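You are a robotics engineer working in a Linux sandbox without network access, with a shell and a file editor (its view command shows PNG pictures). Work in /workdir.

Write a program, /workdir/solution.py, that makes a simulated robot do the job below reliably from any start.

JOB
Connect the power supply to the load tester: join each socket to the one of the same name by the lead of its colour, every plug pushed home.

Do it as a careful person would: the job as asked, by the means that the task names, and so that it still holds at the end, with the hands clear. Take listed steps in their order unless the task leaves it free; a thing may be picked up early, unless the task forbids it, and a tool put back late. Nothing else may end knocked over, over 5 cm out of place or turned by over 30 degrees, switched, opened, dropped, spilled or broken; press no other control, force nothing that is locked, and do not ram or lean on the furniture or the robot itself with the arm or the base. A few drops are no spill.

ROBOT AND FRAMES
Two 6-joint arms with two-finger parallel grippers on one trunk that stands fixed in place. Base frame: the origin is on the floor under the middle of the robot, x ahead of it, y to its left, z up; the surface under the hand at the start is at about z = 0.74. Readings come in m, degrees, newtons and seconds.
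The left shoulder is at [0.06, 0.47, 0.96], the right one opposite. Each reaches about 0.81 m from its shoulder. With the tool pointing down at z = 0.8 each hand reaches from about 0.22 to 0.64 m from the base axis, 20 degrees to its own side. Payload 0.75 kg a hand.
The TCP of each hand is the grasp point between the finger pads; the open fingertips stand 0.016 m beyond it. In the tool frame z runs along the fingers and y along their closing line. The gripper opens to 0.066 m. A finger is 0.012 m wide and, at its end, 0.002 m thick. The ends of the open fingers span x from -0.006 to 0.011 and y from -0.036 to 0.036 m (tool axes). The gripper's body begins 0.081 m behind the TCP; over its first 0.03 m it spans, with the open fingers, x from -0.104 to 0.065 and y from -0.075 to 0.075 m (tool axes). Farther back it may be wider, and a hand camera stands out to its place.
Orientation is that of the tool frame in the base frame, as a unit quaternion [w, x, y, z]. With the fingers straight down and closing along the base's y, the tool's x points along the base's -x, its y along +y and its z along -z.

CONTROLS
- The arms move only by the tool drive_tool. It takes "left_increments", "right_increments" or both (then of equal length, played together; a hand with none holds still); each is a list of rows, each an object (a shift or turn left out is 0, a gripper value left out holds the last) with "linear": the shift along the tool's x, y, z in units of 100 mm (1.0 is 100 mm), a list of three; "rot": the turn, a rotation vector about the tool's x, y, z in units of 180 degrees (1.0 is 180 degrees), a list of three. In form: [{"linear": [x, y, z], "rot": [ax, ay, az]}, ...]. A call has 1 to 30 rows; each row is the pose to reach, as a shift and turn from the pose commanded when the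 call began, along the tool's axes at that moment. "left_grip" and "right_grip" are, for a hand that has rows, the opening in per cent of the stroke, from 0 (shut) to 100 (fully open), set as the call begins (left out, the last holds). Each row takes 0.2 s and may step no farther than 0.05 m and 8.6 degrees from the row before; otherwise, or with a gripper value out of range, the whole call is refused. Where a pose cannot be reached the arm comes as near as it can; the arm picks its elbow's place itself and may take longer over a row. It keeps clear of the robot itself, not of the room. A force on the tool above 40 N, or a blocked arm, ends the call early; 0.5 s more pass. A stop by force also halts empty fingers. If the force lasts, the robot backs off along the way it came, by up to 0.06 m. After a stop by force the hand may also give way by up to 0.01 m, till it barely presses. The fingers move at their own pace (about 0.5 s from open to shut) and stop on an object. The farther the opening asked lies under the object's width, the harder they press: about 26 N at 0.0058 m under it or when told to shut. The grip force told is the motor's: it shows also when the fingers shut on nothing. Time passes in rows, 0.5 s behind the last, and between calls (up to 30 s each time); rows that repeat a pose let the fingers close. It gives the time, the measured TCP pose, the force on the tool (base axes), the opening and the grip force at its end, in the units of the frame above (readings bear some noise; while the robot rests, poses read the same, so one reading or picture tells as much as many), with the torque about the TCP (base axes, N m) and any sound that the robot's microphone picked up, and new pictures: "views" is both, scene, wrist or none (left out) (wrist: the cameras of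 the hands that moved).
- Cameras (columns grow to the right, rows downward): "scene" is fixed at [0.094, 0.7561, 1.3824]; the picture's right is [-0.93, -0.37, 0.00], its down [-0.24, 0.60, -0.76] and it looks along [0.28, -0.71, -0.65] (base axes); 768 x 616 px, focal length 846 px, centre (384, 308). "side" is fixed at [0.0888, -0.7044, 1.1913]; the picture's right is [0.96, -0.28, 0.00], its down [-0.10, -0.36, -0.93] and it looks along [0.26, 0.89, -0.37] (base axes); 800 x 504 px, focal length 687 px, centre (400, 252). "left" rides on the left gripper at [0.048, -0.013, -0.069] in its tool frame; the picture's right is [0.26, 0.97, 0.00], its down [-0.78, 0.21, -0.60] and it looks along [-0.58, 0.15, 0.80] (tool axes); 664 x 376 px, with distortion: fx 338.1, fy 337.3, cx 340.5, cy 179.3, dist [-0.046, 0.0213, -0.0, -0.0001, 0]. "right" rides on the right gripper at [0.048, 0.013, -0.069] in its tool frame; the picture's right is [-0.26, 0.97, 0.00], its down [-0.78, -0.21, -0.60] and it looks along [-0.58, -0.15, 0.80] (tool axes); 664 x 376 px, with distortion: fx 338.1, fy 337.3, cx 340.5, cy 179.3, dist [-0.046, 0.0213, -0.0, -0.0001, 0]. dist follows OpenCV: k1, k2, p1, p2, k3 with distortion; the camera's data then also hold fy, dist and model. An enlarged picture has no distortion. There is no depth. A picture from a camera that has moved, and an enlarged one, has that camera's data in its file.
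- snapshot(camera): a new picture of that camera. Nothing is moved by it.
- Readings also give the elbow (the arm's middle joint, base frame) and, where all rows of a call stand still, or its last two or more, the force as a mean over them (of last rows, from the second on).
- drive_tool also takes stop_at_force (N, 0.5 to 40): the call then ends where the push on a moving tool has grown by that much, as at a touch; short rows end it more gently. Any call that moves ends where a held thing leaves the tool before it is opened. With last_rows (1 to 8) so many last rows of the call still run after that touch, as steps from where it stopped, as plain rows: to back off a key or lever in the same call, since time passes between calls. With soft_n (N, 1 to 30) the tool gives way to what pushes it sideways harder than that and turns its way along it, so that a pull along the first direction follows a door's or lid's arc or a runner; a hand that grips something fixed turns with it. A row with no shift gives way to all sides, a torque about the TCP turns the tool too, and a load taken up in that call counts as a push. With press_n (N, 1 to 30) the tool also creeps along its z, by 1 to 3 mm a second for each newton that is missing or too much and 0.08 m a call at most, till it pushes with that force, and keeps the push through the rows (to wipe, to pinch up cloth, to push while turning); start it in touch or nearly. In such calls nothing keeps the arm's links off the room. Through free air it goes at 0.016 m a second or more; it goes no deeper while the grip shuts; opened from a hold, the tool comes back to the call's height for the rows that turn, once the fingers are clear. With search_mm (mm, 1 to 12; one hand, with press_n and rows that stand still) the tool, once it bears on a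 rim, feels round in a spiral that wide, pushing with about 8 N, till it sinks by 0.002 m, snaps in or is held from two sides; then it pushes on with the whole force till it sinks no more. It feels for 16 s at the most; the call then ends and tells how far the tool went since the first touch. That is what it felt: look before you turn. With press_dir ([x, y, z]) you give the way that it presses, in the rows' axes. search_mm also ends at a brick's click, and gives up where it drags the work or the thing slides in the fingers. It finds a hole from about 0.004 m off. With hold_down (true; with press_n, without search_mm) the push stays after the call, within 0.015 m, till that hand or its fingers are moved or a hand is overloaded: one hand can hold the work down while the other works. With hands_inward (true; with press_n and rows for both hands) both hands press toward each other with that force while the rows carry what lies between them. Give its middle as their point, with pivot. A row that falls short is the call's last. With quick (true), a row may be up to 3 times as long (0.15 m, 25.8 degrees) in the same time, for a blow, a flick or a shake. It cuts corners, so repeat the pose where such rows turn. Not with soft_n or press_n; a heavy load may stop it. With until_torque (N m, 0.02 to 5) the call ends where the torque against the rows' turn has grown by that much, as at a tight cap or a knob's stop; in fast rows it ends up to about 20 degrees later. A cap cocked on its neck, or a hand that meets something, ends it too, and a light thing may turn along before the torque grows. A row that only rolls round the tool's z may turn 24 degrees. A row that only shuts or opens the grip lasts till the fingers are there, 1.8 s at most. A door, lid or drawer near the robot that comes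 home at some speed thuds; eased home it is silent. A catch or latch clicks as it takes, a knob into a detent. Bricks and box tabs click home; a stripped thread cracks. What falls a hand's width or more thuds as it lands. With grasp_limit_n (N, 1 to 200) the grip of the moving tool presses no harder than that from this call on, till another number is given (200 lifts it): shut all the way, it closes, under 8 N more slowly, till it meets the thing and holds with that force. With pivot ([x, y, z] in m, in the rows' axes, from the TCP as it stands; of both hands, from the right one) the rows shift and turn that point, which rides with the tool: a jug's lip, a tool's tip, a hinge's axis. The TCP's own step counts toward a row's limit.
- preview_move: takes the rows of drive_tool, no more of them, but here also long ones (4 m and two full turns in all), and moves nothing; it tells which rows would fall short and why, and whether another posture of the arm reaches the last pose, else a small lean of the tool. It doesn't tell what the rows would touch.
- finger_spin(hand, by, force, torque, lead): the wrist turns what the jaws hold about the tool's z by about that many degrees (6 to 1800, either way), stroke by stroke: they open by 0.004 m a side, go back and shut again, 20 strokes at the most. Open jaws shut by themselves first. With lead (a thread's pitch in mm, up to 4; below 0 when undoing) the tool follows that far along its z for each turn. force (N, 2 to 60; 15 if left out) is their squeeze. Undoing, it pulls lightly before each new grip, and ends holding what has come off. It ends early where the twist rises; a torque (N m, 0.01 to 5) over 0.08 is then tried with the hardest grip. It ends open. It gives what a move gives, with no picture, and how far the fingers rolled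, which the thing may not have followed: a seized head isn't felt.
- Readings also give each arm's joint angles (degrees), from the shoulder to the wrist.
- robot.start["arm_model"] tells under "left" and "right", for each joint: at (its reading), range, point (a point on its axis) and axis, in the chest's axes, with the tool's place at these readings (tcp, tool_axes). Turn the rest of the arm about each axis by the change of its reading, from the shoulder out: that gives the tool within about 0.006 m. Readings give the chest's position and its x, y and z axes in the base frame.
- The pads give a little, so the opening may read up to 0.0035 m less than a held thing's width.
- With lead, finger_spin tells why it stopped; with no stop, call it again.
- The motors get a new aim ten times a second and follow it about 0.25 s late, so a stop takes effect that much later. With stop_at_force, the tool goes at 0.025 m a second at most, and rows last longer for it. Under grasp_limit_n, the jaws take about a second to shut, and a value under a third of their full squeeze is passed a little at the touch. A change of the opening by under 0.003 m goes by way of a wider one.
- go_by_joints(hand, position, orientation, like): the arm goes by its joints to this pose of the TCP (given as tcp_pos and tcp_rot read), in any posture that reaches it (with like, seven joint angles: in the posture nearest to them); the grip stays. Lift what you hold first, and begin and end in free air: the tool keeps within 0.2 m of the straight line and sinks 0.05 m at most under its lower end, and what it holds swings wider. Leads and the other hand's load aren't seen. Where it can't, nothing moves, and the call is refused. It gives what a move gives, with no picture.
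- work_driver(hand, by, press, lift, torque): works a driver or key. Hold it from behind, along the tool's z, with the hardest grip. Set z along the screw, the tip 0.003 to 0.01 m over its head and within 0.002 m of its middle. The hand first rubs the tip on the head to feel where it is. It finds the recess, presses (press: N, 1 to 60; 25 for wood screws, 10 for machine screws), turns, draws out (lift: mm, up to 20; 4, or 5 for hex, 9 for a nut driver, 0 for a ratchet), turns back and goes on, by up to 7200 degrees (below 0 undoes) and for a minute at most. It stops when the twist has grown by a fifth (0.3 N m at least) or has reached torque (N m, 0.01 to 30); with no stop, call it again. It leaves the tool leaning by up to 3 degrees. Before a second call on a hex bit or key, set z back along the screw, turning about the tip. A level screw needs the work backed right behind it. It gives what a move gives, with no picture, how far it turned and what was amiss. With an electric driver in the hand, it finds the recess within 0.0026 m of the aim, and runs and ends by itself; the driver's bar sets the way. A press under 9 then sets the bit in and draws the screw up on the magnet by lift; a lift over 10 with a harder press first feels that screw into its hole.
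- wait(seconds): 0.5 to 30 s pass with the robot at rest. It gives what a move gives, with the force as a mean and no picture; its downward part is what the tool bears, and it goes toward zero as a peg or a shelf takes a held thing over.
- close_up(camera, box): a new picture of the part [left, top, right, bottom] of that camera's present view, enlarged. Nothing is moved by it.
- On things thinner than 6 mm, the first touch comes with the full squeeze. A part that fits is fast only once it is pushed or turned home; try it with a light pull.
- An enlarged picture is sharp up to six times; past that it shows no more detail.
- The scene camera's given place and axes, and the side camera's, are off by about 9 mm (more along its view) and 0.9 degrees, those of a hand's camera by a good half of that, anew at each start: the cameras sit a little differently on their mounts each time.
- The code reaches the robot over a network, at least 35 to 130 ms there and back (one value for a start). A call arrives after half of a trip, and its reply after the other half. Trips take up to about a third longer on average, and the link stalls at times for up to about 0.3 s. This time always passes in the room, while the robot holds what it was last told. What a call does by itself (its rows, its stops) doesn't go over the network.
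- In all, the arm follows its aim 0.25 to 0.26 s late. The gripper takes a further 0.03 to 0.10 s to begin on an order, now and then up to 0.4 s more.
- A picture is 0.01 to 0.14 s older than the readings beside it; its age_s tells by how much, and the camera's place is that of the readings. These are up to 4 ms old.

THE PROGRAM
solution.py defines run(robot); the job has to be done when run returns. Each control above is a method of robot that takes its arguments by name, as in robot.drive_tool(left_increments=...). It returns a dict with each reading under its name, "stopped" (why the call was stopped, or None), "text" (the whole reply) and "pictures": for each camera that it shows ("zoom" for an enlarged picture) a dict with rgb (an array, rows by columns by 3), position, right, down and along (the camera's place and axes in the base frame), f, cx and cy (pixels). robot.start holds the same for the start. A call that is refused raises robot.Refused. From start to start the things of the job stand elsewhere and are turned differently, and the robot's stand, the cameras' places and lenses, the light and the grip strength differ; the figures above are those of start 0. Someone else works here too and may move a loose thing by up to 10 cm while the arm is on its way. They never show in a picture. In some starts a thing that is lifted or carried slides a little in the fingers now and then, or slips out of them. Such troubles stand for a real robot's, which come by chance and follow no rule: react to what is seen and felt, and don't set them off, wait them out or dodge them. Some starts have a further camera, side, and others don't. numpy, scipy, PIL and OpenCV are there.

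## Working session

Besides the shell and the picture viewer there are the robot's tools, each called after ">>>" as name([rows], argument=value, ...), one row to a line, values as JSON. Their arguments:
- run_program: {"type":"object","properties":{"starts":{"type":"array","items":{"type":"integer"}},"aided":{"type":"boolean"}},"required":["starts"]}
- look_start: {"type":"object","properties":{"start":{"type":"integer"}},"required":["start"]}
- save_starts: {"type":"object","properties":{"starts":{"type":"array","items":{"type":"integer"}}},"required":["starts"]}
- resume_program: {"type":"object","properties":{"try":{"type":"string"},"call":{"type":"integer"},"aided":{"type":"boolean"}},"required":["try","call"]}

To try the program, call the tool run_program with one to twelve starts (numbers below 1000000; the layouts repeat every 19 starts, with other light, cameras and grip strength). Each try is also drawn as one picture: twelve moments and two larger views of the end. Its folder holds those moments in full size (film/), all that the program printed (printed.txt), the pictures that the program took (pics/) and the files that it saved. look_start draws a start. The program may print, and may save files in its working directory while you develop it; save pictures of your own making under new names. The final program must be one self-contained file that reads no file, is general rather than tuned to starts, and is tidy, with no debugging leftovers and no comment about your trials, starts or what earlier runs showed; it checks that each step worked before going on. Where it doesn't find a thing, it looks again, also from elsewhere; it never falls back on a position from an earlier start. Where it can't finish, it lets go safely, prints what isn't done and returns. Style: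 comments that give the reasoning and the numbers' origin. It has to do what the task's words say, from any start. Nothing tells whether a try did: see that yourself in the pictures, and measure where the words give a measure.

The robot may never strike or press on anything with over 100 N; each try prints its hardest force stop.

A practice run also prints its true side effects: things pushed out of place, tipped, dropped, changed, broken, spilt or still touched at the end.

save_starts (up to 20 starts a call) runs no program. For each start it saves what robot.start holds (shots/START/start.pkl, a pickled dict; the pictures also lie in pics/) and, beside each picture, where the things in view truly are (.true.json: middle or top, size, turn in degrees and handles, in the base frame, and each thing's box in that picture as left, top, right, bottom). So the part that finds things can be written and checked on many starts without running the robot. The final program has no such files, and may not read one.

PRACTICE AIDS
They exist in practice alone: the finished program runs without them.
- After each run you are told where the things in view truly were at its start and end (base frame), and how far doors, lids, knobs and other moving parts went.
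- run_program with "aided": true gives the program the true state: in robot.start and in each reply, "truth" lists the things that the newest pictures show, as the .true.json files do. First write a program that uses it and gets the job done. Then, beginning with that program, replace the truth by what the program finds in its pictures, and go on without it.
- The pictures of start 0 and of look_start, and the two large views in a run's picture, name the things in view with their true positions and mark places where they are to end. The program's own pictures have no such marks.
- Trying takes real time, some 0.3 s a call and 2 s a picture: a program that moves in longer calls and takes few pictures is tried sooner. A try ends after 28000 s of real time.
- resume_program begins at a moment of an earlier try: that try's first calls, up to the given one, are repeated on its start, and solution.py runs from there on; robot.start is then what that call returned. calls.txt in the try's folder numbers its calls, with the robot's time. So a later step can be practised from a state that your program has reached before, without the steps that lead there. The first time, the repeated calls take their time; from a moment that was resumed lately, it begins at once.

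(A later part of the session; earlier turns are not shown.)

```bash
cd /workdir; cat dev/p6.py
```

```text
# ---------------------------------------------------------------- taking hold
# Costs count in units of the bother of moving one lead aside.

HOPELESS = 10.0  # the cost of what can't be done
RIDING = 4.0     # the cost of lifting a lead while another lies on it
DRAGGING = 3.0   # the cost of moving a lead by only one of its loose ends
PLAY_ROOM = 9 * MM  # by which the fingers open wider than what they close on


def stances(best, leans, rolls, reversals=(0,)):
    """Ways to set the hand on a lead as (cost, stance), the most natural first. A stance is the
    lean along the lead, the roll about it and the half turn that faces the hand the other way."""
    return sorted((0.08 * ((lean - best) / 14) ** 2 + 0.012 * abs(roll) + 0.15 * reverse / 180, (lean, roll, reverse))
                  for lean, roll, reverse in itertools.product(leans, rolls, reversals))


# To plug in, the fingers' front must clear the panel and the rear camera the table.
# On a cable they had better not lean: only one corner would reach down past its middle.
TO_PLUG = stances(22, (12, 18, 24, 30, 35), (0, -6, 6))
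TO_SHIFT = stances(22, (-12, 0, 12, 24, 35), (0, -6, 6), (0, 180))
ON_CABLE = stances(4, (-12, 6, 20), (0, -12, 12, -18, 18, -24, 24, -35, 35), (0, 180))


class Station:
    """A place to hold a lead. T is where the fingertips go, with x towards the nearer plug's
    nose; `plug` is that plug's pose from there, with the cable between them straight."""

    def __init__(self, lead, end, T, plug, width, cost):
        self.colour, self.end, self.T, self.plug = lead.colour, end, T, pose(np.array(plug) * MM)
        self.width, self.on_plug, self.cost = width, width > 2 * RADIUS, cost

    def settled(self, stance):
        """Closing on a plug takes the roll out: it lies flat against the fingers. One that is
        more than about twice as wide as high wedges between them as it is."""
        return (stance[0], 0, stance[2]) if self.on_plug and self.width < 24 * MM else stance

    @functools.lru_cache(None)
    def ringed(self, loop):
        return loop.inside(self.T[:3, 3]) > 0

    @functools.lru_cache(None)
    def crowding(self, other):
        """The cost of another lead's nearness. The fingers thicken upwards by 0.42 mm a mm,
        and lean back over the cable by about as much again."""
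        beads = place(inverse(self.T), other.beads)
        over = beads[:, 2] + RADIUS
        beads[:, 0] += np.clip(-beads[:, 0], 0, 0.45 * np.maximum(over, 0))
        out = np.abs(beads[:, :2]) - (6 * MM, (self.width + PLAY_ROOM) / 2 + 2.6 * MM)
        beside = norm(np.maximum(out, 0)) + np.minimum(out.max(1), 0) - RADIUS - 0.42 * np.maximum(over, 0)
        room = np.where(over > -1.5 * MM, beside, 1.0).min() - other.blur
        return 2.5 * np.clip((2 * MM - room) / (7 * MM), 0, 1) ** 2


@functools.lru_cache(None)
def stations(lead, end):
    """Low on the plug's rear half, which alone is firm enough to plug in; high on it, above
    any cable alongside; and on the cable, with the tips right down at the table."""
    found = [Station(lead, end, lead.plugs[end] @ pose((-2 * MM, 0, up * MM)), (2, 0, -up), WIDTH[lead.colour] * MM,
                     cost if lead.found[end] else HOPELESS) for up, cost in ((-2, 0.0), (1.6, 0.4))]
    cable = lead.cable[::1 - 2 * end]
    for k in range(3, 16, 4):
        way = cable[k - 2] - cable[k + 2]
        T = pose((*cable[k, :2], TABLE), turned(np.arctan2(way[1], way[0])))
        found.append(Station(lead, end, T, ((TAIL + ARC[k]) / MM, 0, 6.5), 2 * RADIUS, 0.1 + 3 * ARC[k]))
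    return found


def hand_in(stance):
    """The tool's pose in a Station's frame."""
    lean, roll, reverse = np.array(stance) * DEG
    R = turned(reverse, 0, roll) @ tool_axes(lean)
    return pose(-R @ TIP, R)


class Hold:
    """One arm's way of holding one end of a lead."""

    def __init__(self, arm, station, stance):
        self.arm, self.station, self.colour, self.end = arm, station, station.colour, station.end
        self.T, self.hand = station.T, hand_in(stance)
        self.grip = inverse(hand_in(station.settled(stance))) @ station.plug  # the plug's pose in the tool frame
        self.opening = station.width + PLAY_ROOM
        # Rolled, one open finger meets the table first. Aimed 3.5 mm deep, it presses with up to 20 N,
        # and the hand sinks as it shuts.
        lowest = place(self.T @ self.hand, hand_points(round(self.opening, 3)))[:, 2].min()
        self.hand = shifted(self.hand, max(TABLE - 3.5 * MM - lowest, 0) * UP)
        self.stance = stance  # dev

    def backed(self, distance):
        """The tool's pose, drawn back along the fingers from the grasp."""
        return self.T @ self.hand @ pose((0, 0, -distance))

    def carrying(self, plug):
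        """The tool's pose that has the plug at this pose."""
        return plug @ inverse(self.grip)

    @property
    def plug(self):
        return self.arm.tool @ self.grip


def cramp(arm, bench, T, opening):
    """The cost of a tool pose for being near a joint's end, a box, the table or the robot's deck.
    It sets in at 9 degrees and 8 mm, about twice what an arm strays on the move."""
    q = arm.joints_for(T)
    margin = -1 if q is None else arm.chain.margin(q)
    if margin < 1 * DEG:
        return HOPELESS
    points = hand_points(round(opening, 3))
    room = min(bench.room(place(T, points)), (place(T, points)[:, 2] - TABLE).min() + 14 * MM)
    for tool in (T, arm.chain.forward(q)):
        X = place(tool, points)
        room = min(room, np.maximum(X[:, 0] - DECK_X, X[:, 2] - DECK_Z).min() + 1 * MM)
    if room < 1 * MM:
        return HOPELESS
    return 0.4 * max(1 - margin / (9 * DEG), 0) + max(1 - room / (8 * MM), 0) ** 2


@functools.lru_cache(None)
def bump(spot, other):
    """The cost of another lead where one is laid down. It should lie flat, off the plugs and
    the loops, with room for the fingers to let go. On a landing a plug may stray by a centimetre."""
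    cost = sum(0.5 * stations(spot, end)[0].crowding(other) for end in spot.ends)
    if len(spot.ends) == 1:
        axis = place(spot.plugs[spot.ends[0]], [(x, 0, 0) for x in (-TAIL, 0, NOSE)])
        gap = other.tree.query(axis[:, :2])[0].min() - WIDTH[spot.colour] / 2 * MM
        return cost + 0.8 * np.clip((22 * MM - gap) / (15 * MM), 0, 1)
    crossings = other.crossings(spot)
    return cost + (0.2 if other.ends else 0.6) * (len(crossings) > 0) + 0.8 * (crossings >= len(ARC)).any()


def cheapest(options):
    return min(options, key=lambda option: option[0])


# ---------------------------------------------------------------- the plan

# A plug in the supply's upper row bars the fingers from the two sockets below it.
AFTER = {'orange': (), 'blue': (), 'red': (), 'yellow': ('orange', 'blue'), 'green': ('blue', 'red')}


class Planner:
    """Chooses the next lead to plug in, or to lay aside so that the others can be. A pile is a
    tuple of loose Leads from the bottom up; loops are the Leads that are plugged in. A plan is a
    list of steps, each a colour and the spot to lay that lead in, or None to plug it in.
    An option is a cost with the arm, the Station and the stance for a Hold."""

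    def __init__(self, arms, bench):
        self.arms, self.bench = arms, bench
        self.loops = {colour: Lead(colour, [bench.home(colour, end) for end in (0, 1)], ends=(), blur=4 * MM)
                      for colour in COLOURS}
        self.misses = []                     # (colour, place) of each hold that has failed
        self.shifts = collections.Counter()  # how often each lead has been laid aside
        self.plan, self.dice = [], random.Random(0)

    @functools.lru_cache(None)
    def tightness(self, arm, station, stance):
        """The cost of the hand's pose at a station, and on the way to it and back."""
        T, opening = station.T @ hand_in(stance), station.width + PLAY_ROOM
        cost = cramp(arm, self.bench, T, opening)
        return cost if cost >= HOPELESS else cost + cramp(arm, self.bench, T @ pose((0, 0, -0.04)), opening)

    @functools.lru_cache(None)
    def twists(self, arm, station, stance):
        """The last joint's angles at a station and high above it."""
        T = station.T @ hand_in(stance)
        return [q[5] for q in map(arm.joints_for, (T, arm.raised(T))) if q is not None]

    @functools.lru_cache(None)
    def option(self, arm, station, goal, firm=False):
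        """The cheapest option at a station that also lets the arm bring that to the station `goal`,
        without its last joint having to go round past its end. A firm one will do for plugging in."""
        best = np.inf, None
        for cost, stance in TO_PLUG if firm else TO_SHIFT if station.on_plug else ON_CABLE:
            if cost >= best[0]:
                break
            first, last = (arm, station, stance), (arm, goal, station.settled(stance))
            cost += self.tightness(*first)
            if cost < min(best[0], HOPELESS):
                cost += self.tightness(*last)
            if cost < min(best[0], HOPELESS):
                cost += HOPELESS * (np.ptp(self.twists(*first) + self.twists(*last)) > np.pi)
            best = cheapest([best, (cost, stance)])
        return best[0], arm, station, best[1]

    def snag(self, station, others):
        """A station's own cost, and what other leads and failed holds add to it. One miss
        may be chance; several at one place are not."""
        misses = sum(colour == station.colour and math.dist(point, station.T[:3, 3]) < 15 * MM
                     for colour, point in self.misses)
        return station.cost + 0.25 * misses ** 2 + sum(map(station.crowding, others))

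    @functools.lru_cache(None)
    def plugger(self, colour, end):
        """The arm that plugs this end in: its own side's, unless that would be within a few degrees
        of a joint's end there."""
        home = stations(self.loops[colour], end)[0]
        own = self.arms[end]
        return min(self.arms, key=lambda arm: 0.3 * (arm is not own) + self.option(arm, home, home, True)[0])

    def handed_over(self, lead, end):
        """Whether an end is first laid down for the other arm, while that one plugs its own in."""
        return len(lead.ends) == 2 and self.plugger(lead.colour, end) is not self.arms[end]

    def firm_hold(self, lead, end, others=()):
        """The option for plugging an end in, by the arm that has to do so."""
        station, home = stations(lead, end)[0], stations(self.loops[lead.colour], end)[0]
        cost, *way = self.option(self.plugger(lead.colour, end), station, home, True)
        return cost + self.snag(station, others), *way

    def loose_hold(self, lead, end, arm, others, spot):
        """The cheapest option that will do to move an end to a spot. A hand that comes down
        inside a loop can't take the lead out from under it."""
        best, loops = (np.inf,), [other for other in others if not other.ends]
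        for station, goal in zip(stations(lead, end), stations(spot, end)):
            if station.cost < best[0]:
                snag = self.snag(station, others) + DRAGGING * any(map(station.ringed, loops))
                if snag < best[0]:
                    cost, *way = self.option(arm, station, goal)
                    best = cheapest([best, (snag + cost, *way)])
        return best

    def shift_holds(self, lead, others, spot):
        """The options for laying a lead in a spot: a single end is for either arm, and of two
        ends the dearer is left to drag if it costs more than that."""
        if len(lead.ends) == 1:
            return [cheapest(self.loose_hold(lead, *lead.ends, arm, others, spot) for arm in self.arms)]
        options = [self.loose_hold(lead, end, arm, others, spot) for end, arm in enumerate(self.arms)]
        return options if max(option[0] for option in options) < DRAGGING else [cheapest(options)]

    def plug_holds(self, lead, others):
        """The options for plugging a lead in, and the (cost, Lead) of the landing if it needs one."""
        options, landing = [], (0.0, None)
        for end in lead.ends:
            if self.handed_over(lead, end):
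                landing = cheapest((cost + self.snag(stations(spot, end)[0], ()) + self.uneven(spot, others), spot)
                                   for spot, cost in self.landings(lead.colour, end).items())
                options.append(self.loose_hold(lead, end, self.arms[end], others, landing[1]))
            else:
                options.append(self.firm_hold(lead, end, others))
        return options, landing

    @functools.lru_cache(None)
    def landings(self, colour, end):
        """Where a loose end can be laid while the other is plugged in, as Leads with their costs.
        The springy cable stays put only in the shape that a push on its tip alone would give it,
        Euler's elastica, and only if that bends by about a right angle."""
        root, side, length, found = self.bench.home(colour, 1 - end), 1 - 2 * end, CABLE + TAIL, {}
        for bend in np.arange(85, 116, 5) * DEG:
            m = np.sin(bend / 2) ** 2
            out, across = 2 * ellipe(m) / ellipk(m) - 1, 2 * np.sqrt(m) / ellipk(m)
            tip = place(root, (-TAIL - length * out, side * length * across, 0))
            plug = pose((*tip[:2], LYING), turned(side * (np.pi - bend)))
            spot = Lead(colour, [plug, root][::side], ends=(end,), blur=6 * MM)
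            station, home = stations(spot, end)[0], stations(self.loops[colour], end)[0]
            cost = self.option(self.plugger(colour, end), station, home, True)[0]
            found[spot] = cost + 0.2 * ((bend / DEG - 100) / 15) ** 2
        return found

    @functools.lru_cache(None)
    def spots(self, colour, ends):
        """Where a lead may be laid: on a landing, if one end is in, else in a straight lane. The
        gripper's rail, 75 mm to either side, has to clear the deck. The table ends about 5 cm
        beyond the tester, so no plug is laid farther than 3 cm beyond that."""
        if len(ends) == 1:
            return list(self.landings(colour, *ends))
        corner = self.bench.boxes['tester'][1, 3] - BOXES['tester'][1] / 2 * MM
        return [Lead(colour, straight(x, corner + within + CABLE / 2 + TAIL), blur=3 * MM)
                for x in np.arange(DECK_X + 0.082, self.bench.wall - 0.06, 0.012)
                for within in (-0.025, 0.005, 0.035, 0.07)]

    def uneven(self, spot, others):
        return sum(bump(spot, other) for other in others)

    @functools.lru_cache(None)
    def trapped(self, lead, loop):
        """The cost of getting a lead out from under a loop: more where that passes low over it,
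        near the panels, and most where it rings a plug in."""
        crossings = lead.beads[lead.crossings(loop)]
        ringed = sum(np.clip(loop.inside(T[:3, 3]) / 0.015 + 1, 0, 1) for T in lead.plugs)
        return 3.0 * ringed + 0.25 * (len(crossings) > 0) + 0.7 * (crossings[:, 0] > self.bench.wall - 0.06).any()

    def outcome(self, pile, loops, colour, spot):
        """A step's cost, and the pile and the loops after it. A lead that has been begun is
        finished before the next is laid over it, and one that lies on a lifted lead rides along."""
        k = next((k for k, lead in enumerate(pile) if lead.colour == colour), None)
        if k is None or spot and spot.ends != pile[k].ends:
            return np.inf, pile, loops
        lead, rest = pile[k], pile[:k] + pile[k + 1:]
        cost = sum(RIDING for other in pile[k + 1:] if len(lead.crossings(other)))
        cost += sum(self.trapped(lead, loop) for loop in loops if len(lead.ends) == 2)
        if spot:
            options = self.shift_holds(lead, rest + loops, spot)
            # The end that drags only follows if the one in hand goes some way.
            held = options[0][2].end
            if len(options) < len(lead.ends) and math.dist(lead.plugs[held][:3, 3], spot.plugs[held][:3, 3]) < 0.04:
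                return np.inf, pile, loops
            # A lead gets dearer each time it is moved, so that none goes to and fro for ever.
            cost += (1 + 0.5 * self.shifts[colour] + DRAGGING * (len(lead.ends) - len(options))
                     + self.uneven(spot, rest + loops))
            return cost + sum(option[0] for option in options), rest + (spot,), loops
        plugged = {loop.colour for loop in loops}
        begun = any(len(other.ends) == 1 for other in rest)
        if len(lead.ends) == 2 and (begun or not plugged.issuperset(AFTER[colour])):
            return np.inf, pile, loops
        options, landing = self.plug_holds(lead, rest + loops)
        more = tuple(self.loops[c] for c in COLOURS if c in plugged or c == colour)
        return cost + landing[0] + sum(option[0] for option in options), rest, more

    def untwisting(self, lead, twists, leads):
        """Neither of two twisted leads can be lifted off the other, till one's upper end has been laid
        across it. Gives the cheapest (cost, Lead, spot, option) for that, if this lead is in a twist."""
        ways = [(np.inf,)]
        for (mover, end, other, dives), gap in itertools.product(twists, (0.025, 0.04, 0.055)):
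            spot = mover.swung(end, other, dives, gap) if lead in (mover, other) else None
            # The plug has to land clear of the boxes, and where the deck lets a hand take it again.
            if spot and self.bench.room(spot.tops[end]) > 0.015 and spot.plugs[end][0, 3] > DECK_X + 0.06:
                others = [item for item in leads if item is not mover]
                option = cheapest(self.loose_hold(mover, end, arm, others, spot) for arm in self.arms)
                cost = option[0] + self.uneven(spot, others) + 0.5 * self.shifts[mover.colour] + 0.02 / gap
                ways.append((cost, mover, spot, option))
        return cheapest(ways) if cheapest(ways)[0] < HOPELESS else None

    def varied(self, plan, pile):
        """A plan with a random change or a few: a step moved, or a shift added, dropped or sent elsewhere."""
        plan, dice = list(plan), self.dice
        k, lead, luck = dice.randrange(len(plan)), dice.choice(pile), dice.random()
        colour, spot = plan[k]
        if luck < 0.25 or not spot and luck < 0.6:
            plan.insert(dice.randrange(len(plan)), plan.pop(k))
        elif not spot:
            plan.insert(dice.randint(0, k), (lead.colour, dice.choice(self.spots(lead.colour, lead.ends))))
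        elif luck < 0.4:
            del plan[k]
        else:
            plan[k] = colour, dice.choice(self.spots(colour, spot.ends))
        return self.varied(plan, pile) if dice.random() < 0.3 else plan

    def next_step(self, pile, loops):
        """The first step of the cheapest plan that simulated annealing finds, or None. It sets
        out from the last plan, so that the steps don't go round in circles."""
        outcome = functools.lru_cache(None)(self.outcome)

        def price(plan, limit=np.inf):
            total, state = 0.0, (pile, loops)
            for step in plan:
                cost, *state = outcome(*state, *step)
                total += cost
                if total >= limit:
                    return np.inf
            return total

        there = {lead.colour for lead in pile + loops}
        in_turn = sorted(pile, key=lambda lead: (len(lead.ends), COLOURS.index(lead.colour)))
        plain = [(lead.colour, None) for lead in in_turn if there.issuperset(AFTER[lead.colour])]
        if not plain:
            return None
        best = cheapest((price(plan), plan) for plan in (plain, self.plan, self.plan[1:]) if set(plain) <= set(plan))
        # Rounds set out from the best plan and afresh by turns. The dearer it is, the more may be fruitless.
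        fruitless = 0
        while fruitless < min(1.5 * best[0], 12):
            before = best
            cost, plan = (price(plain), plain) if fruitless % 3 else best
            for heat in np.geomspace(1.5, 0.08, 4000):  # from more than a shift's cost to next to nothing
                other = self.varied(plan, pile)
                new = price(other, cost + heat * self.dice.expovariate(1))
                if new < np.inf:
                    cost, plan = new, other
                    best = cheapest([best, (cost, plan)])
            fruitless = fruitless + 1 if best[0] > before[0] - 0.1 else 0
        self.plan = best[1]
        self.last = best  # dev
        return self.plan[0]
```

```bash
cd /workdir; cat dev/p4.py; cat dev/build.sh dev/resume.sh dev/rec.py dev/e21.py
```

```text
# ---------------------------------------------------------------- the arms

STROKE = 66 * MM
TIP = np.array([3.3, 0, 16]) * MM  # the middle between the fingertips, in the tool frame
# Each joint's torque over the angle by which it trails its command, in N m per radian. The
# waist is so soft that a push commanded straight ahead would mostly go sideways.
STIFFNESS = np.array([75, 450, 400, 55, 115, 10])
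# The edge of the robot's own deck, as near as its check against itself lets a hand come.
DECK_X, DECK_Z = 0.177, 0.838
OVER = 0.105  # a height that clears the supply, the tallest thing here, by 2 cm


def read_pose(reply, hand):
    w, *xyz = reply[hand + '_tcp_rot']
    return pose(reply[hand + '_tcp_pos'], Rotation.from_quat([*xyz, w]).as_matrix())


class Arm:
    """Where one hand truly is, and what to command to bring it somewhere.

    The joints read some degrees off and the camera sits some millimetres off; `errors` and
    `mount` hold what the pictures have told of that. A joint also rests short of its command:
    by `sag`, and by `slack` against the way it last went. Both are learnt from each move."""

    def __init__(self, hand, start):
        self.hand = hand
        self.chain = Chain(start['arm_model'][hand], np.array(start['chest position']))
        self.errors = np.zeros(12)  # six joint offsets, and a step at the flange
        self.cast = colour_cast(start['pictures'][hand]['rgb'])
        self.told = inverse(read_pose(start, hand)) @ View(start['pictures'][hand], self.cast).read
        self.mount, self.pictures = self.told, 1
        # First guesses: the task's centimetre of droop, most of it in the shoulder, which carries the most.
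        self.sag = np.array([0, 1.0, 0.4, 0, 0, 0]) * DEG
        self.slack = np.array([0.2, 0.75, 0.45, 0.2, 0.2, 0.15]) * DEG
        self.doubt = np.tile(np.diag([0.3 * DEG, 0.15 * DEG]) ** 2, (6, 1, 1))
        self.way = np.zeros(6)
        self.berth = 0.0  # by how much more than usual its commands keep off the deck
        self.hold = None  # the Hold that it has on a lead
        self.note(start)
        self.lose_command()

    def note(self, reply):
        self.read = read_pose(reply, self.hand)
        q = self.chain.joints(self.read)
        self.q = np.array(reply[self.hand + '_joint angles'])[self.chain.real] * DEG if q is None else q
        self.opening = reply[self.hand + '_width']
        self.force = np.array(reply.get(self.hand + '_mean force', reply[self.hand + '_force']))  # dev

    def lose_command(self):
        """The robot has changed the command by itself: take it to be where the arm rests."""
        self.command, self.known = self.chain.forward(self.q - self.sag), False
        self.doubt[:, 0, 0] += self.slack ** 2

    def tool_at(self, q):
        return stepped(self.chain.forward(q + self.errors[:6]), self.errors[6:])

    @property
    def tool(self):
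        return self.tool_at(self.q)

    def joints_for(self, T):
        q = self.chain.joints(T @ inverse(stepped(np.eye(4), self.errors[6:])))
        return None if q is None else q - self.errors[:6]

    def margin(self, T, last_too=True):
        q = self.joints_for(T)
        return -1.0 if q is None else self.chain.margin(q * (1, 1, 1, 1, 1, last_too))

    def nearest(self, T):
        """The pose itself or, if it lies too far out, the first in reach on the way to the shoulder."""
        inward = unit((self.chain.shoulder - T[:3, 3]) * (1, 1, 0))
        poses = (shifted(T, far * inward) for far in np.arange(0, 0.08, 2 * MM))
        return next((near for near in poses if self.margin(near, False) > -0.5 * DEG), T)

    def raised(self, T):
        """The pose high enough for the hand to pass over the boxes and the leads."""
        lowest = place(T, hand_points(STROKE))[:, 2].min()
        return self.nearest(shifted(T, max(TABLE + OVER - lowest, 0) * UP))

    def off_deck(self, T):
        """A command moved ahead or up, whichever is less, so that the robot won't cut it short."""
        X = place(T, hand_points(round(self.opening, 3)))
        deep = (DECK_X, DECK_Z) - X[:, ::2] + self.berth
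        ahead, up = deep[(deep > 0).all(1)].max(0, initial=0)
        return shifted(T, (ahead, 0, 0) if ahead < up else (0, 0, up))

    def commands(self, poses, pushes=None):
        """The commands that lead the tool through these poses, each just beyond the slack,
        and that make the fingertips push with these forces. No joint is sent against its end."""
        last, commands = self.q, []
        for T, push in zip(poses, np.zeros((len(poses), 3)) if pushes is None else pushes):
            q = self.joints_for(T)
            if q is None:
                raise Setback(f'the {self.hand} arm cannot reach')
            q = np.clip(last + wrap(q - last), *(self.chain.limits + (2.5 * DEG, -2.5 * DEG)).T)
            # A joint that hardly moves stays on the side of the slack where it is.
            self.way = np.clip(self.way + (q - last) / (0.03 * DEG), -1, 1)
            axes, points = self.chain.hinges(q)
            strain = np.cross(axes, place(T, TIP) - points) @ push / STIFFNESS
            commands.append(self.off_deck(self.chain.forward(q - self.sag + self.way * self.slack + strain)))
            last = q
        return commands

    def learn(self, before):
        """A Kalman step for each joint's sag and slack. Rest places scatter by about 0.15
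        degrees, more after a long move, and the sag changes with the posture."""
        asked = self.chain.joints(self.command)
        if asked is None:
            return
        # A surprise of more than 0.6 degrees rather means that something is in the way.
        surprise = np.clip(self.q - asked - self.sag + self.way * self.slack, -0.6 * DEG, 0.6 * DEG)
        for j, moved in enumerate(np.abs(self.q - before)):
            doubt = self.doubt[j] + np.diag([0.04 * DEG + 0.01 * moved, 0.02 * DEG]) ** 2
            h = np.array([1, -self.way[j]])
            gain = doubt @ h / (h @ doubt @ h + ((0.1 if j < 3 else 0.3) * DEG + 0.01 * moved) ** 2)
            self.sag[j] += gain[0] * surprise[j]
            self.slack[j] = np.clip(self.slack[j] + gain[1] * surprise[j], 0, 2 * DEG)
            self.doubt[j] = doubt - np.outer(gain, h @ doubt)

    def view(self, picture):
        """A picture of this hand's camera, with the joint angles at which it was taken."""
        view = View(picture, self.cast)
        self.pictures += 1
        self.told = between(self.told, inverse(self.read) @ view.read, 1 / self.pictures)
        q = self.chain.joints(view.read @ inverse(self.told))
        view.arm, view.q, view.opening = self, self.q if q is None else q, self.opening
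        view.screens = view.fingers(1.0)
        return view

    def camera(self, view):
        return self.tool_at(view.q) @ self.mount

    def levers(self, q, T):
        """How the pose T, as seen from the hand, steps with each of the arm's errors."""
        axes, points = self.chain.hinges(q + self.errors[:6])
        joints = carried(T) @ np.c_[np.cross(points, axes), axes].T
        return -np.c_[joints, carried(inverse(self.tool_at(q)) @ T)]


class Setback(Exception):
    """A step didn't work out; the job goes on from a fresh look."""


def subdivided(starts, routes, pace, turning):
    """Each arm's route in equally many rows of at most `pace` mm and `turning` degrees."""
    routes = {arm: np.reshape(route, (-1, 4, 4)) for arm, route in routes.items()}
    rows = {arm: [starts[arm]] for arm in routes}
    for leg in range(max(map(len, routes.values()))):
        ends = {arm: (rows[arm][-1], route[min(leg, len(route) - 1)]) for arm, route in routes.items()}
        steps = [step_to(*pair) for pair in ends.values()]
        count = 1 + int(max(max(norm(s[:3]) / MM / pace, norm(s[3:]) / DEG / turning) for s in steps))
        for arm, pair in ends.items():
            rows[arm] += [between(*pair, k / count) for k in range(1, count + 1)]
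    return {arm: poses[1:] for arm, poses in rows.items()}


class Rig:
    """Moves the arms through true poses."""

    def __init__(self, robot):
        self.robot = robot
        self.arms = [Arm(hand, robot.start) for hand in HANDS]
        self.reply = robot.start
        self.heard = set()  # a latch snaps as it takes, and pops when it is pulled out
        self.met = False    # whether a move was cut short because the arms came too near each other

    def note(self, reply):
        self.reply = reply
        self.heard |= {sound for sound in ('snap', 'pop') if sound in str(reply.get('heard'))}
        for arm in self.arms:
            arm.note(reply)

    def sync(self, arm):
        """Rows count from the commanded pose, which a move by the joints sets outright."""
        if arm.known:
            return
        x, y, z, w = Rotation.from_matrix(arm.command[:3, :3]).as_quat()
        position = arm.command[:3, 3].tolist()
        with contextlib.suppress(self.robot.Refused):
            self.note(self.robot.go_by_joints(hand=arm.hand, position=position, orientation=[w, x, y, z]))
            arm.known = not self.reply['stopped']

    def send(self, commands, openings=None, look=()):
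        """Send commanded poses, 30 rows a call, within the limits of 50 mm and 8.6 degrees a row."""
        commands = subdivided({arm: arm.command for arm in commands}, commands, 48, 8.3)
        total = len(next(iter(commands.values())))
        for first in range(0, total, 30):
            order = {'views': 'wrist' if len(look) == len(commands) and first + 30 >= total else 'none'}
            for arm, poses in commands.items():
                steps = [step_to(arm.command, T) for T in poses[first:first + 30]]
                order[arm.hand + '_increments'] = [
                    {'linear': (s[:3] * 10).tolist(), 'rot': (s[3:] / np.pi).tolist()} for s in steps]
                if openings and arm in openings:
                    order[arm.hand + '_grip'] = float(np.clip(100 * openings[arm] / STROKE, 0, 100))
            try:
                self.note(self.robot.drive_tool(**order))
            except self.robot.Refused as refusal:
                raise Setback(f'a move was refused: {refusal}')
            # Rows that fall short leave the command elsewhere too, as a stop does.
            short = [key for key, value in self.reply.items() if isinstance(value, str) and value.startswith('row ')]
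            if self.reply['stopped'] or short:
                for arm in self.arms:
                    arm.lose_command()
                    arm.berth += 4 * MM * any(arm.hand in key and 'body' in self.reply[key] for key in short)
                self.met = 'other arm' in self.reply['text']
                raise Setback(self.reply['stopped'] or short[0])
            for arm, poses in commands.items():
                arm.command = poses[first:first + 30][-1]

    def drive(self, routes, pace=30, pause=0, openings=None, look=(), touching=False):
        """Take the arms together to a pose each, or through lists of poses, by `pace` mm a row, and
        stay for `pause` rows. Gives new Views from the arms in `look`. `touching` says that something
        may hold an arm back, so that nothing is to be learnt from where it rests."""
        before = {arm: arm.q for arm in routes}
        rows = subdivided({arm: arm.tool for arm in routes}, routes, pace, min(7, pace / 2))
        rows = {arm: [arm.nearest(T) for T in poses + poses[-1:] * pause] for arm, poses in rows.items()}
        self.send({arm: arm.commands(poses) for arm, poses in rows.items()}, openings, look)
        if not touching:
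            for arm in routes:
                arm.learn(before[arm])
        return self.views(look)

    def travel(self, goals, openings=None, look=()):
        """Take empty hands up, across and down. Across they go evenly in their joints, which
        keeps them in reach and turns each wrist the way round that is open to it."""
        if self.met:
            apart = {arm: shifted(arm.tool, (0, side * 0.06, 0.04)) for arm, side in zip(self.arms, (1, -1))}
            self.met = False
            self.drive(apart, pace=15, touching=True)
        ups = {arm: arm.raised(arm.tool) for arm in goals}
        low = {arm: T for arm, T in ups.items() if T[2, 3] > arm.tool[2, 3] + 0.01}
        if low:
            self.drive(low, pace=25)
        for arm in goals:
            self.sync(arm)
        ends = {arm: (arm.q, arm.joints_for(arm.raised(T))) for arm, T in goals.items()}
        if any(q is None for _, q in ends.values()):
            raise Setback('a place is out of reach')
        count = 1 + int(max(np.abs(last - first).max() for first, last in ends.values()) / (4.5 * DEG))
        routes = {arm: [arm.raised(arm.tool_at(q)) for q in np.linspace(*ends[arm], count + 1)[1:]] + [T]
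                  for arm, T in goals.items()}
        return self.drive(routes, 36, 1, openings, look)

    def views(self, arms):
        pictures = self.reply.get('pictures') or {}
        return {arm: arm.view(pictures.get(arm.hand) or self.robot.snapshot(camera=arm.hand)['pictures'][arm.hand])
                for arm in arms}

    def rest(self, arms, rows=1, openings=None, look=()):
        """Hold the commands, to work the fingers or to take pictures of a still scene."""
        self.send({arm: [arm.command] * rows for arm in arms}, openings, look)
        return self.views(look)

    def settle(self, goals, tolerance):
        """Correct, twice at most, till the fingertips are within `tolerance` mm of their goals."""
        for _ in range(2):
            off = {arm: T for arm, T in goals.items() if norm(place(arm.tool, TIP) - place(T, TIP)) > tolerance * MM}
            if off:
                self.drive(off, pace=6, pause=1)
        for arm, T in goals.items():
            step = step_to(T, arm.tool)
            # Friction alone leaves half of this at the most.
            if norm(step[:3]) > 9 * MM or norm(step[3:]) > 6 * DEG:
                raise Setback(f'something holds the {arm.hand} hand back')


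# ---------------------------------------------------------------- the bench

# Play in the gears scatters each joint by about this much between pictures.
PLAY = np.array([0.04, 0.04, 0.04, 0.1, 0.1, 0.1]) * DEG


class Bench:
    """The boxes' poses and the arms' errors, adjusted together to all sightings of the panels."""

    def __init__(self, arms):
        self.arms, self.panels = arms, {box: Panel(box) for box in BOXES}
        self.boxes, self.sightings = {}, []
        self.plugged = set()  # (colour, end) of each plug that is home

    def fit_fingers(self, arm, views):
        """The camera's true place on the hand, from the outlines of the open fingers."""
        prior, spread = inverse(arm.told), spread_of(6, 0.4)  # the task's figures for a hand's camera
        for view in views:
            view.screens = []
        # The picture that shows the fingers best leads the way for the others.
        fits = [fit_edges(view, Fingers(view.opening), prior, prior, spread, (12, 8, 5, 3, 1.5, 0.7)) for view in views]
        best = max(fits, key=lambda fit: fit.found).T
        fits = [fit_edges(view, Fingers(view.opening), best, prior, spread, (1.5, 0.7)) for view in views]
        fits = [fit for fit in fits if fit.share > 0.4]
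        stiffness = np.linalg.inv(spread)
        pull = stiffness @ step_to(prior, best) + sum(f.pull + f.information @ step_to(f.T, best) for f in fits)
        arm.mount = inverse(stepped(best, -np.linalg.solve(stiffness + sum(f.information for f in fits), pull)))
        for view in views:
            view.screens = view.fingers(1.0)
        print('mount', arm.hand, len(fits), step_to(arm.told, arm.mount) / U, file=LOG)  # dev

    def search(self, view):
        """Sight the panels by their patterns alone, as long as the arm's errors are unknown."""
        camera = view.arm.camera(view)
        for box in BOXES:
            fit = find_panel(view, camera, box, TABLE)
            if fit and fit.share > 0.45:
                self.boxes.setdefault(box, pose(place(camera, fit.T[:3, 3]) * (1, 1, 0) + TABLE * UP))
                self.sightings.append((view.arm, view.q, box, fit))

    def sight(self, view, box):
        """Fit a panel where it is expected. Gives its pose as the arm's model has to take it
        at this posture."""
        camera = view.arm.camera(view)
        levers = view.arm.levers(view.q, self.boxes[box])[:, :6]
        spread = levers @ np.diag((2 * PLAY) ** 2) @ levers.T + spread_of(0.5, 0.05)
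        expected = inverse(camera) @ self.boxes[box]
        fit = fit_edges(view, self.panels[box], expected, expected, spread, (3, 1.5, 0.7))
        if fit.share < 0.9:
            # At full stretch an arm may be half a centimetre off its model.
            spread = 4 * spread + spread_of(2, 0.2)
            wide = fit_edges(view, self.panels[box], expected, expected, spread, (8, 5, 3, 1.5, 0.7))
            fit = wide if wide.found > 1.05 * fit.found + 2 else fit
        self.fit = fit  # dev
        if fit.found < 12 or fit.share < 0.35:  # less than one side of a frame, or chance matches
            return self.boxes[box]
        self.sightings.append((view.arm, view.q, box, fit))
        return camera @ fit.T

    def adjust(self):
        """Gauss-Newton over twelve errors an arm and a box's x, y, z and yaw."""
        # The wrist joints read degrees off, the big ones tenths; the boxes stand on the table.
        arm_spread = np.array([0.3, 0.5, 0.5, 3, 3, 3, 1.5, 1, 2.5, 0.4, 0.4, 0.4])
        arm_spread *= np.repeat([DEG, DEG, MM, DEG], 3)
        stiffness = 1 / np.r_[np.tile(arm_spread, 2), np.tile([1, 1, 0.7 * MM, 3 * DEG], 2)] ** 2
        for round_ in range(6):
            off = np.zeros(32)
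            off[:24] = np.concatenate([arm.errors for arm in self.arms])
            for box, T in self.boxes.items():
                off[24 + 4 * list(BOXES).index(box):][:4] = 0, 0, T[2, 3] - TABLE, heading(T)
            curvature, slope = np.diag(stiffness), stiffness * off
            self.misfits = []  # dev
            for arm, q, box, fit in self.sightings:
                levers = arm.levers(q, self.boxes[box])
                J = np.zeros((6, 32))
                J[:, 12 * self.arms.index(arm):][:, :12] = levers
                J[[0, 1, 2, 5], 24 + 4 * list(BOXES).index(box) + np.arange(4)] = 1
                play = levers[:, :6] @ np.diag(PLAY ** 2) @ levers[:, :6].T + spread_of(0.15, 0.05)
                soften = np.linalg.inv(np.eye(6) + fit.information @ play)
                step = step_to(fit.T, inverse(arm.tool_at(q) @ arm.mount) @ self.boxes[box])
                information, pull = soften @ fit.information, soften @ (fit.pull + fit.information @ step)
                misfit = step @ information @ step
                # Once the errors are roughly known, a sighting that is 5 sigma off counts half.
                weight = 1 / (1 + misfit / (25 if round_ > 2 else 2500))
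                self.misfits.append(misfit)  # dev
                curvature, slope = curvature + weight * J.T @ information @ J, slope + weight * J.T @ pull
            change = -np.linalg.solve(curvature, slope)
            for k, arm in enumerate(self.arms):
                arm.errors = arm.errors + change[12 * k:][:12]
            for box, T in self.boxes.items():
                x, y, z, yaw = change[24 + 4 * list(BOXES).index(box):][:4]
                self.boxes[box] = stepped(T, np.array([x, y, z, 0, 0, yaw]))

    @property
    def wall(self):
        """How far ahead the panels stand."""
        return min(T[0, 3] for T in self.boxes.values())

    @property
    def middle(self):
        return np.mean([T[1, 3] for T in self.boxes.values()])

    def aside(self, arm):
        """Where an idle hand waits: high up, beyond the outer side of its own box."""
        box, side = (('supply', 1), ('tester', -1))[self.arms.index(arm)]
        y = self.boxes[box][1, 3] + side * (BOXES[box][1] / 2 * MM + 0.1)
        return pose((self.wall - 0.19, y, TABLE + 0.2), tool_axes(0))

    def open_ends(self, colour):
        return tuple(end for end in (0, 1) if (colour, end) not in self.plugged)

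    def home(self, colour, end, gap=None):
        """A plug's pose in its socket, or with its nose `gap` before it."""
        box = list(BOXES)[end]
        return self.boxes[box] @ pose(socket_at(box, colour) - (HOME if gap is None else NOSE + gap, 0, 0))

    def cases(self, camera, margin=0.0):
        """The boxes, as screens of a View."""
        return [(self.panels[box].case, inverse(T) @ camera, margin) for box, T in self.boxes.items()]

    def seated(self, camera, margin, plugs=None):
        """The plugs that are home, as screens of a View."""
        return [(part, inverse(self.home(*plug)) @ camera, margin)
                for plug in (self.plugged if plugs is None else plugs) for part in Plug(plug[0]).parts]

    def room(self, points):
        """How near these points come to either box, or to the lugs at its sides."""
        nearest = np.inf
        for box, T in self.boxes.items():
            half = np.array(BOXES[box]) * MM / 2
            out = np.abs(place(inverse(T), points) - half * (1, 0, 1)) - half - (0, 6 * MM, 0)
            nearest = min(nearest, norm(np.maximum(out, 0)).min())
        return nearest
#!/bin/bash
# build.sh [experiment]: the parts, an experiment's run() if given, and the recorder
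cd /workdir; cat dev/p[0-9]*.py ${1:+dev/$1.py} dev/rec.py > solution.py; python3 -m py_compile solution.py && wc -l solution.py
#!/bin/bash
# resume.sh run call: a dev build that goes on from that checkpoint
cd /workdir; bash dev/build.sh
sed -i "s#^    job = Job(robot)\$#    job = restore('/workdir/runs/$1/cp_$2.pkl', robot)#" solution.py


import io, pickle, traceback, time, os
LOG = io.StringIO()
SHOWN = collections.deque(maxlen=None if 'REPLAY' in globals() else 2)
U = np.r_[[MM] * 3, [DEG] * 3]
np.set_printoptions(precision=1, suppress=True, linewidth=220)
STORY, SEEN, MOUTHS = [], [], []


class Recorder:
    def __init__(self, robot):
        self.robot, self.start, self.Refused = robot, robot.start, robot.Refused
        self.calls = [('start', {}, self.slim(robot.start))]
        self.waited, self.t0 = 0.0, time.time()
        self.truth = None

    def slim(self, reply):
        out = dict(reply)
        out['pictures'] = {k: {a: b for a, b in p.items() if a != 'rgb'} for k, p in (reply.get('pictures') or {}).items()}
        return out

    def __getattr__(self, name):
        def call(**kw):
            t = time.time()
            try:
                reply = getattr(self.robot, name)(**kw)
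            except self.Refused as e:
                self.calls.append((name, pickle.loads(pickle.dumps(kw)), str(e)))
                print(f'#{len(self.calls) - 1} {name} REFUSED {e}'[:300], file=LOG)
                raise
            t = time.time() - t
            self.waited += t
            self.calls.append((name, pickle.loads(pickle.dumps(kw)), self.slim(reply)))
            extra = [f'{k}: {v}'[:200] for k, v in reply.items() if isinstance(v, str) and k != 'text' and not k.startswith('stopped in')]
            print(f"#{len(self.calls) - 1} t={reply.get('time_s')} {name[:5]}", *([list(reply['pictures'])] if reply.get('pictures') else []), *extra, file=LOG)
            return reply
        return call


class _Saver(pickle.Pickler):
    def persistent_id(self, obj):
        if isinstance(obj, type) and globals().get(obj.__name__) is obj and obj.__module__ == __name__:
            return obj.__name__
        if isinstance(obj, Recorder):
            return '*robot'


def checkpoint(job, tag=''):
    if 'REPLAY' not in globals():
        job.eyes.chart = None
        with open(f'cp_{len(job.rig.robot.calls) - 1:03d}{tag}.pkl', 'wb') as f:
            _Saver(f).dump(job)
        open('log.txt', 'w').write(LOG.getvalue())


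def restore(path, robot):
    class Loader(pickle.Unpickler):
        def persistent_load(self, name):
            return robot if name == '*robot' else globals()[name]
    return Loader(open(path, 'rb')).load()


def note_survey(job, pile):
    job.pile = pile
    for lead in pile:
        print('LEAD', lead.colour, lead.found, *(np.r_[T[:3, 3] / MM, Rotation.from_matrix(T[:3, :3]).as_euler('ZYX', True)] for T in lead.plugs), file=LOG)


def note_plan(job, spot):
    n, ch = len(job.rig.robot.calls) - 1, job.eyes.chart
    word = job.lead.colour[0] + '+' * (len(job.lead.ends) == 1) + '>' * bool(spot)
    STORY.append(f'{word}@{n}')
    cost, plan = job.planner.last
    print('PLAN', word, round(float(cost), 2), ' '.join(s[0][0] + ('>' if s[1] else '') for s in plan), spot and spot.plugs[0][:2, 3] / MM, file=LOG)
    if 'REPLAY' in globals():
        return
    im = cv2.resize(np.uint8(ch.rgb)[::-1, ::-1, ::-1], None, fx=1.3, fy=1.3); h, w = im.shape[:2]
    px = lambda p: np.int32(np.c_[w - ((p[:, 1] - ch.corner[1]) / ch.CELL + 0.5) * 1.3, h - ((p[:, 0] - ch.corner[0]) / ch.CELL + 0.5) * 1.3] * 8)
    for l in job.pile:
        cv2.polylines(im, [px(l.cable)], False, (255, 255, 255), 1, cv2.LINE_AA, 3)
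        for T, f in zip(l.plugs, l.found):
            cv2.polylines(im, [px(place(T, np.array([(-13, -1, 0), (22, -1, 0), (22, 1, 0), (-13, 1, 0)]) * MM * (1, WIDTH[l.colour] / 2, 1)))], True, (255, 255, 0) if f else (255, 0, 255), 1, cv2.LINE_AA, 3)
    if spot: cv2.polylines(im, [px(spot.cable)], False, (255, 0, 255), 1, cv2.LINE_AA, 3)
    cv2.putText(im, f'#{n} {word}', (5, 18), 0, 0.6, (0, 255, 255), 2)
    cv2.imwrite(f'chart_{n:03d}.jpg', im)


def note_setback(job):
    STORY.append(f'!{len(job.rig.robot.calls) - 1}')


def note_end(job):
    print(' '.join(STORY), 't', job.rig.reply['time_s'])


_run = run


def run(robot):
    rec = Recorder(robot)
    try:
        _run(rec)
    except Exception:
        print(' '.join(STORY), traceback.format_exc()[-1200:])
    finally:
        print(f'real {time.time() - rec.t0:.0f}s, in calls {rec.waited:.0f}s, calls {len(rec.calls)}', file=LOG)
        if 'REPLAY' not in globals():
            pickle.dump(rec.calls, open('calls.pkl', 'wb'))
            open('log.txt', 'w').write(LOG.getvalue())

_present, DROPPED = Job.present, []
def present(self, landing):
    dice = random.Random(int(1e4 * self.rig.robot.start['left_tcp_pos'][1]) + len(DROPPED))
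    colour, hands = self.lead.colour, self.hands
    if len(self.loops) < 2 or colour in DROPPED or len(DROPPED) >= 2 or landing or (len(self.loops) == 2 and len(hands.holds) == 2):
        return _present(self, landing)
    DROPPED.append(colour)
    when, count, hold = dice.choice((1, 2, 2, 2)), [0], dice.choice(hands.holds + hands.holds[-1:])
    def carry(*a, **k):
        Hands.carry(hands, *a, **k); count[0] += 1
        if count[0] == when:
            STORY.append(f'DROP{colour[0]}{hold.end}/{len(hands.holds)}.{when}')
            print('DROP', colour, hold.end, when, file=LOG)
            del hands.carry
            with contextlib.suppress(Setback):
                self.rig.rest([hold.arm], 4, {hold.arm: min(hold.arm.opening + 0.014, STROKE)})
            with contextlib.suppress(Setback):
                self.rig.rest([hold.arm], 4, {hold.arm: 0})
            hands.check()
    hands.carry = carry
    try:
        _present(self, landing)
    finally:
        hands.__dict__.pop('carry', None)
Job.present = present
```

```bash
cd /workdir; for r in 4020 4025 4010; do echo $r; grep go_by runs/034_start$r/calls.txt | tr '\n' ';'; echo; done; sed -n 128,141p runs/034_start4020/calls.txt | tr '\n' ';'
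cat > dev/probe.py <<'E'
def run(robot):
    s = robot.start
    print({k: v for k, v in s.items() if k not in ('pictures', 'text', 'arm_model', 'chest axes', 'chest position', 'truth') and 'elbow' not in k})
    for c in ('scene', 'side', 'left', 'right'):
        try:
            robot.snapshot(camera=c)
        except Exception as e:
            pass
E
cp dev/probe.py solution.py
```

```text
4020
1 0.9 s go_by_joints;2 1.7 s go_by_joints;139 333.6 s go_by_joints;140 334.4 s go_by_joints;184 466.2 s go_by_joints;185 467.0 s go_by_joints;
4025
1 0.9 s go_by_joints;2 1.7 s go_by_joints;168 387.9 s go_by_joints;169 388.7 s go_by_joints;295 657.8 s go_by_joints;296 658.6 s go_by_joints;
4010
1 0.9 s go_by_joints;2 1.7 s go_by_joints;76 198.3 s go_by_joints;77 199.1 s go_by_joints;
128 306.1 s drive_tool;129 307.1 s drive_tool;130 310.3 s drive_tool;131 312.1 s drive_tool;132 314.2 s drive_tool;133 324.8 s drive_tool;134 326.7 s drive_tool;135 328.1 s drive_tool;136 329.5 s drive_tool;137 331.2 s drive_tool;138 332.8 s drive_tool;139 333.6 s go_by_joints;140 334.4 s go_by_joints;141 340.9 s drive_tool;
```

>>> resume_program(try="034_start4020", call=137)

```text
start 4020: the program ran to its end; ended at 332 s after 4 calls; force stops 1, the hardest at 41 N; side effects: none; picture: runs/035_start4020/film.png
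truly, at the start (base frame, m): orange test lead middle [0.292, 0.134, 0.744]; orange block plug middle [0.311, 0.354, 0.746], turned -3.0 degrees; orange block plug middle [0.286, -0.086, 0.746], turned -174.0 degrees; blue test lead middle [0.33, 0.064, 0.744]; blue block plug middle [0.291, 0.28, 0.747], turned 16.0 degrees; blue block plug middle [0.331, -0.155, 0.746], turned 175.0 degrees; red test lead middle [0.388, -0.003, 0.744]; red block plug middle [0.438, 0.21, 0.75], turned -20.0 degrees; red block plug middle [0.388, -0.221, 0.746], turned -170.0 degrees; yellow test lead middle [0.435, 0.11, 0.744]; yellow block plug middle [0.459, 0.33, 0.746], turned -4.0 degrees; yellow block plug middle [0.414, -0.11, 0.746], turned 176.0 degrees; green test lead middle [0.401, 0.032, 0.748]; green block plug middle [0.256, 0.197, 0.747], turned 47.0 degrees; green block plug middle [0.508, -0.158, 0.746], turned -159.0 degrees
truly, at the end (base frame, m): orange test lead middle [0.291, 0.134, 0.744]; orange block plug middle [0.311, 0.354, 0.746], turned -3.0 degrees; orange block plug middle [0.286, -0.086, 0.746], turned -175.0 degrees; blue test lead middle [0.25, 0.049, 0.745]; blue block plug middle [0.252, 0.269, 0.749], turned -91.0 degrees; blue block plug middle [0.254, -0.172, 0.749], turned -86.0 degrees; red test lead middle [0.428, -0.017, 0.758]; red block plug middle [0.507, 0.143, 0.766], turned -90.0 degrees; red block plug middle [0.507, -0.177, 0.768], turned -90.0 degrees; yellow test lead middle [0.325, 0.021, 0.744]; yellow block plug middle [0.326, 0.242, 0.746], turned 1.0 degrees; yellow block plug middle [0.322, -0.2, 0.746], turned 180.0 degrees; green test lead middle [0.365, 0.048, 0.744]; green block plug middle [0.362, 0.268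, 0.746], turned 2.0 degrees; green block plug middle [0.356, -0.173, 0.746], turned 176.0 degrees; one key cap middle [0.55, 0.488, 0.754], turned -90.0 degrees
{'stopped': 'stopped in row 4 (left hand): the force on the tool passed its limit at 41 N (the readings are from after the stop); the commanded pose is now the measured one', 'time_s': 331.2, 'left_tcp_pos': [0.2521, 0.2709, 0.7608], 'left_tcp_rot': [-0.136, 0.697, -0.656, -0.256], 'left_force': [-1.0, -1.1, 6.6], 'left_moment': [-0.09, -0.1, -0.07], 'left_width': 0.0274, 'left_gripper_force': 0.1, 'left_joint angles': [53.1, 33.4, 0.0, 113.2, -10.8, 66.1, 153.9], 'right_tcp_pos': [0.2563, -0.176, 0.7628], 'right_tcp_rot': [0.174, 0.623, 0.716, -0.263], 'right_force': [-0.5, -0.1, 0.8], 'right_moment': [0.07, -0.03, 0.03], 'right_width': 0.0259, 'right_gripper_force': 0.0, 'right_joint angles': [62.8, 44.0, 0.0, 90.9, -11.7, 80.4, 150.5], "left joints allow a turn about the tool's z of": [330.0, -20.0], "right joints allow a turn about the tool's z of": [20.0, -210.0], 'stops so far': '1, the hardest at 41 N', 'stopped in row 4 (left hand)': 'the force on the tool passed its limit at 41 N (the readings are from after the stop); the commanded pose is now the measured one'}
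```

>>> resume_program(try="034_start4020", call=181)

```text
start 4020: the program ran to its end; ended at 463 s after 4 calls; force stops 1, the hardest at 41 N; side effects: wr sense lead is still touched; picture: runs/036_start4020/film.png
truly, at the start (base frame, m): orange test lead middle [0.292, 0.134, 0.744]; orange block plug middle [0.311, 0.354, 0.746], turned -3.0 degrees; orange block plug middle [0.286, -0.086, 0.746], turned -174.0 degrees; blue test lead middle [0.33, 0.064, 0.744]; blue block plug middle [0.291, 0.28, 0.747], turned 16.0 degrees; blue block plug middle [0.331, -0.155, 0.746], turned 175.0 degrees; red test lead middle [0.388, -0.003, 0.744]; red block plug middle [0.438, 0.21, 0.75], turned -20.0 degrees; red block plug middle [0.388, -0.221, 0.746], turned -170.0 degrees; yellow test lead middle [0.435, 0.11, 0.744]; yellow block plug middle [0.459, 0.33, 0.746], turned -4.0 degrees; yellow block plug middle [0.414, -0.11, 0.746], turned 176.0 degrees; green test lead middle [0.401, 0.032, 0.748]; green block plug middle [0.256, 0.197, 0.747], turned 47.0 degrees; green block plug middle [0.508, -0.158, 0.746], turned -159.0 degrees
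truly, at the end (base frame, m): orange test lead middle [0.291, 0.134, 0.744]; orange block plug middle [0.311, 0.354, 0.746], turned -3.0 degrees; orange block plug middle [0.286, -0.086, 0.746], turned -175.0 degrees; blue test lead middle [0.388, 0.022, 0.745]; blue block plug middle [0.383, 0.242, 0.749], turned 97.0 degrees; blue block plug middle [0.376, -0.198, 0.749], turned 82.0 degrees; red test lead middle [0.428, -0.017, 0.758]; red block plug middle [0.507, 0.143, 0.766], turned -90.0 degrees; red block plug middle [0.507, -0.177, 0.768], turned -90.0 degrees; yellow test lead middle [0.325, 0.021, 0.744]; yellow block plug middle [0.326, 0.242, 0.746], turned 1.0 degrees; yellow block plug middle [0.322, -0.2, 0.746], turned 180.0 degrees; green test lead middle [0.359, 0.065, 0.744]; green block plug middle [0.375, 0.284, 0.749], turned -12.0 degrees; green block plug middle [0.356, -0.156, 0.746], turned 179.0 degrees; one key cap middle [0.55, 0.488, 0.754], turned -90.0 degrees
{'stopped': None, 'time_s': 462.1, 'left_tcp_pos': [0.3786, 0.2391, 0.7611], 'left_tcp_rot': [-0.183, 0.72, -0.616, -0.262], 'left_force': [0.6, -14.2, 35.4], 'left_moment': [-0.23, 0.51, 0.13], 'left_width': 0.0271, 'left_gripper_force': 2.5, 'left_joint angles': [44.9, 48.5, 0.0, 81.8, -18.1, 83.2, 151.3], 'right_tcp_pos': [0.3792, -0.2012, 0.7632], 'right_tcp_rot': [0.111, 0.724, 0.611, -0.3], 'right_force': [2.8, 5.5, 5.7], 'right_moment': [-0.03, -0.02, 0.01], 'right_width': 0.0255, 'right_gripper_force': 0.0, 'right_joint angles': [44.6, 55.0, 0.0, 67.6, -9.5, 93.6, 146.8], "left joints allow a turn about the tool's z of": [320.0, -20.0], "right joints allow a turn about the tool's z of": [20.0, -320.0], 'stops so far': '1, the hardest at 41 N'}
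```

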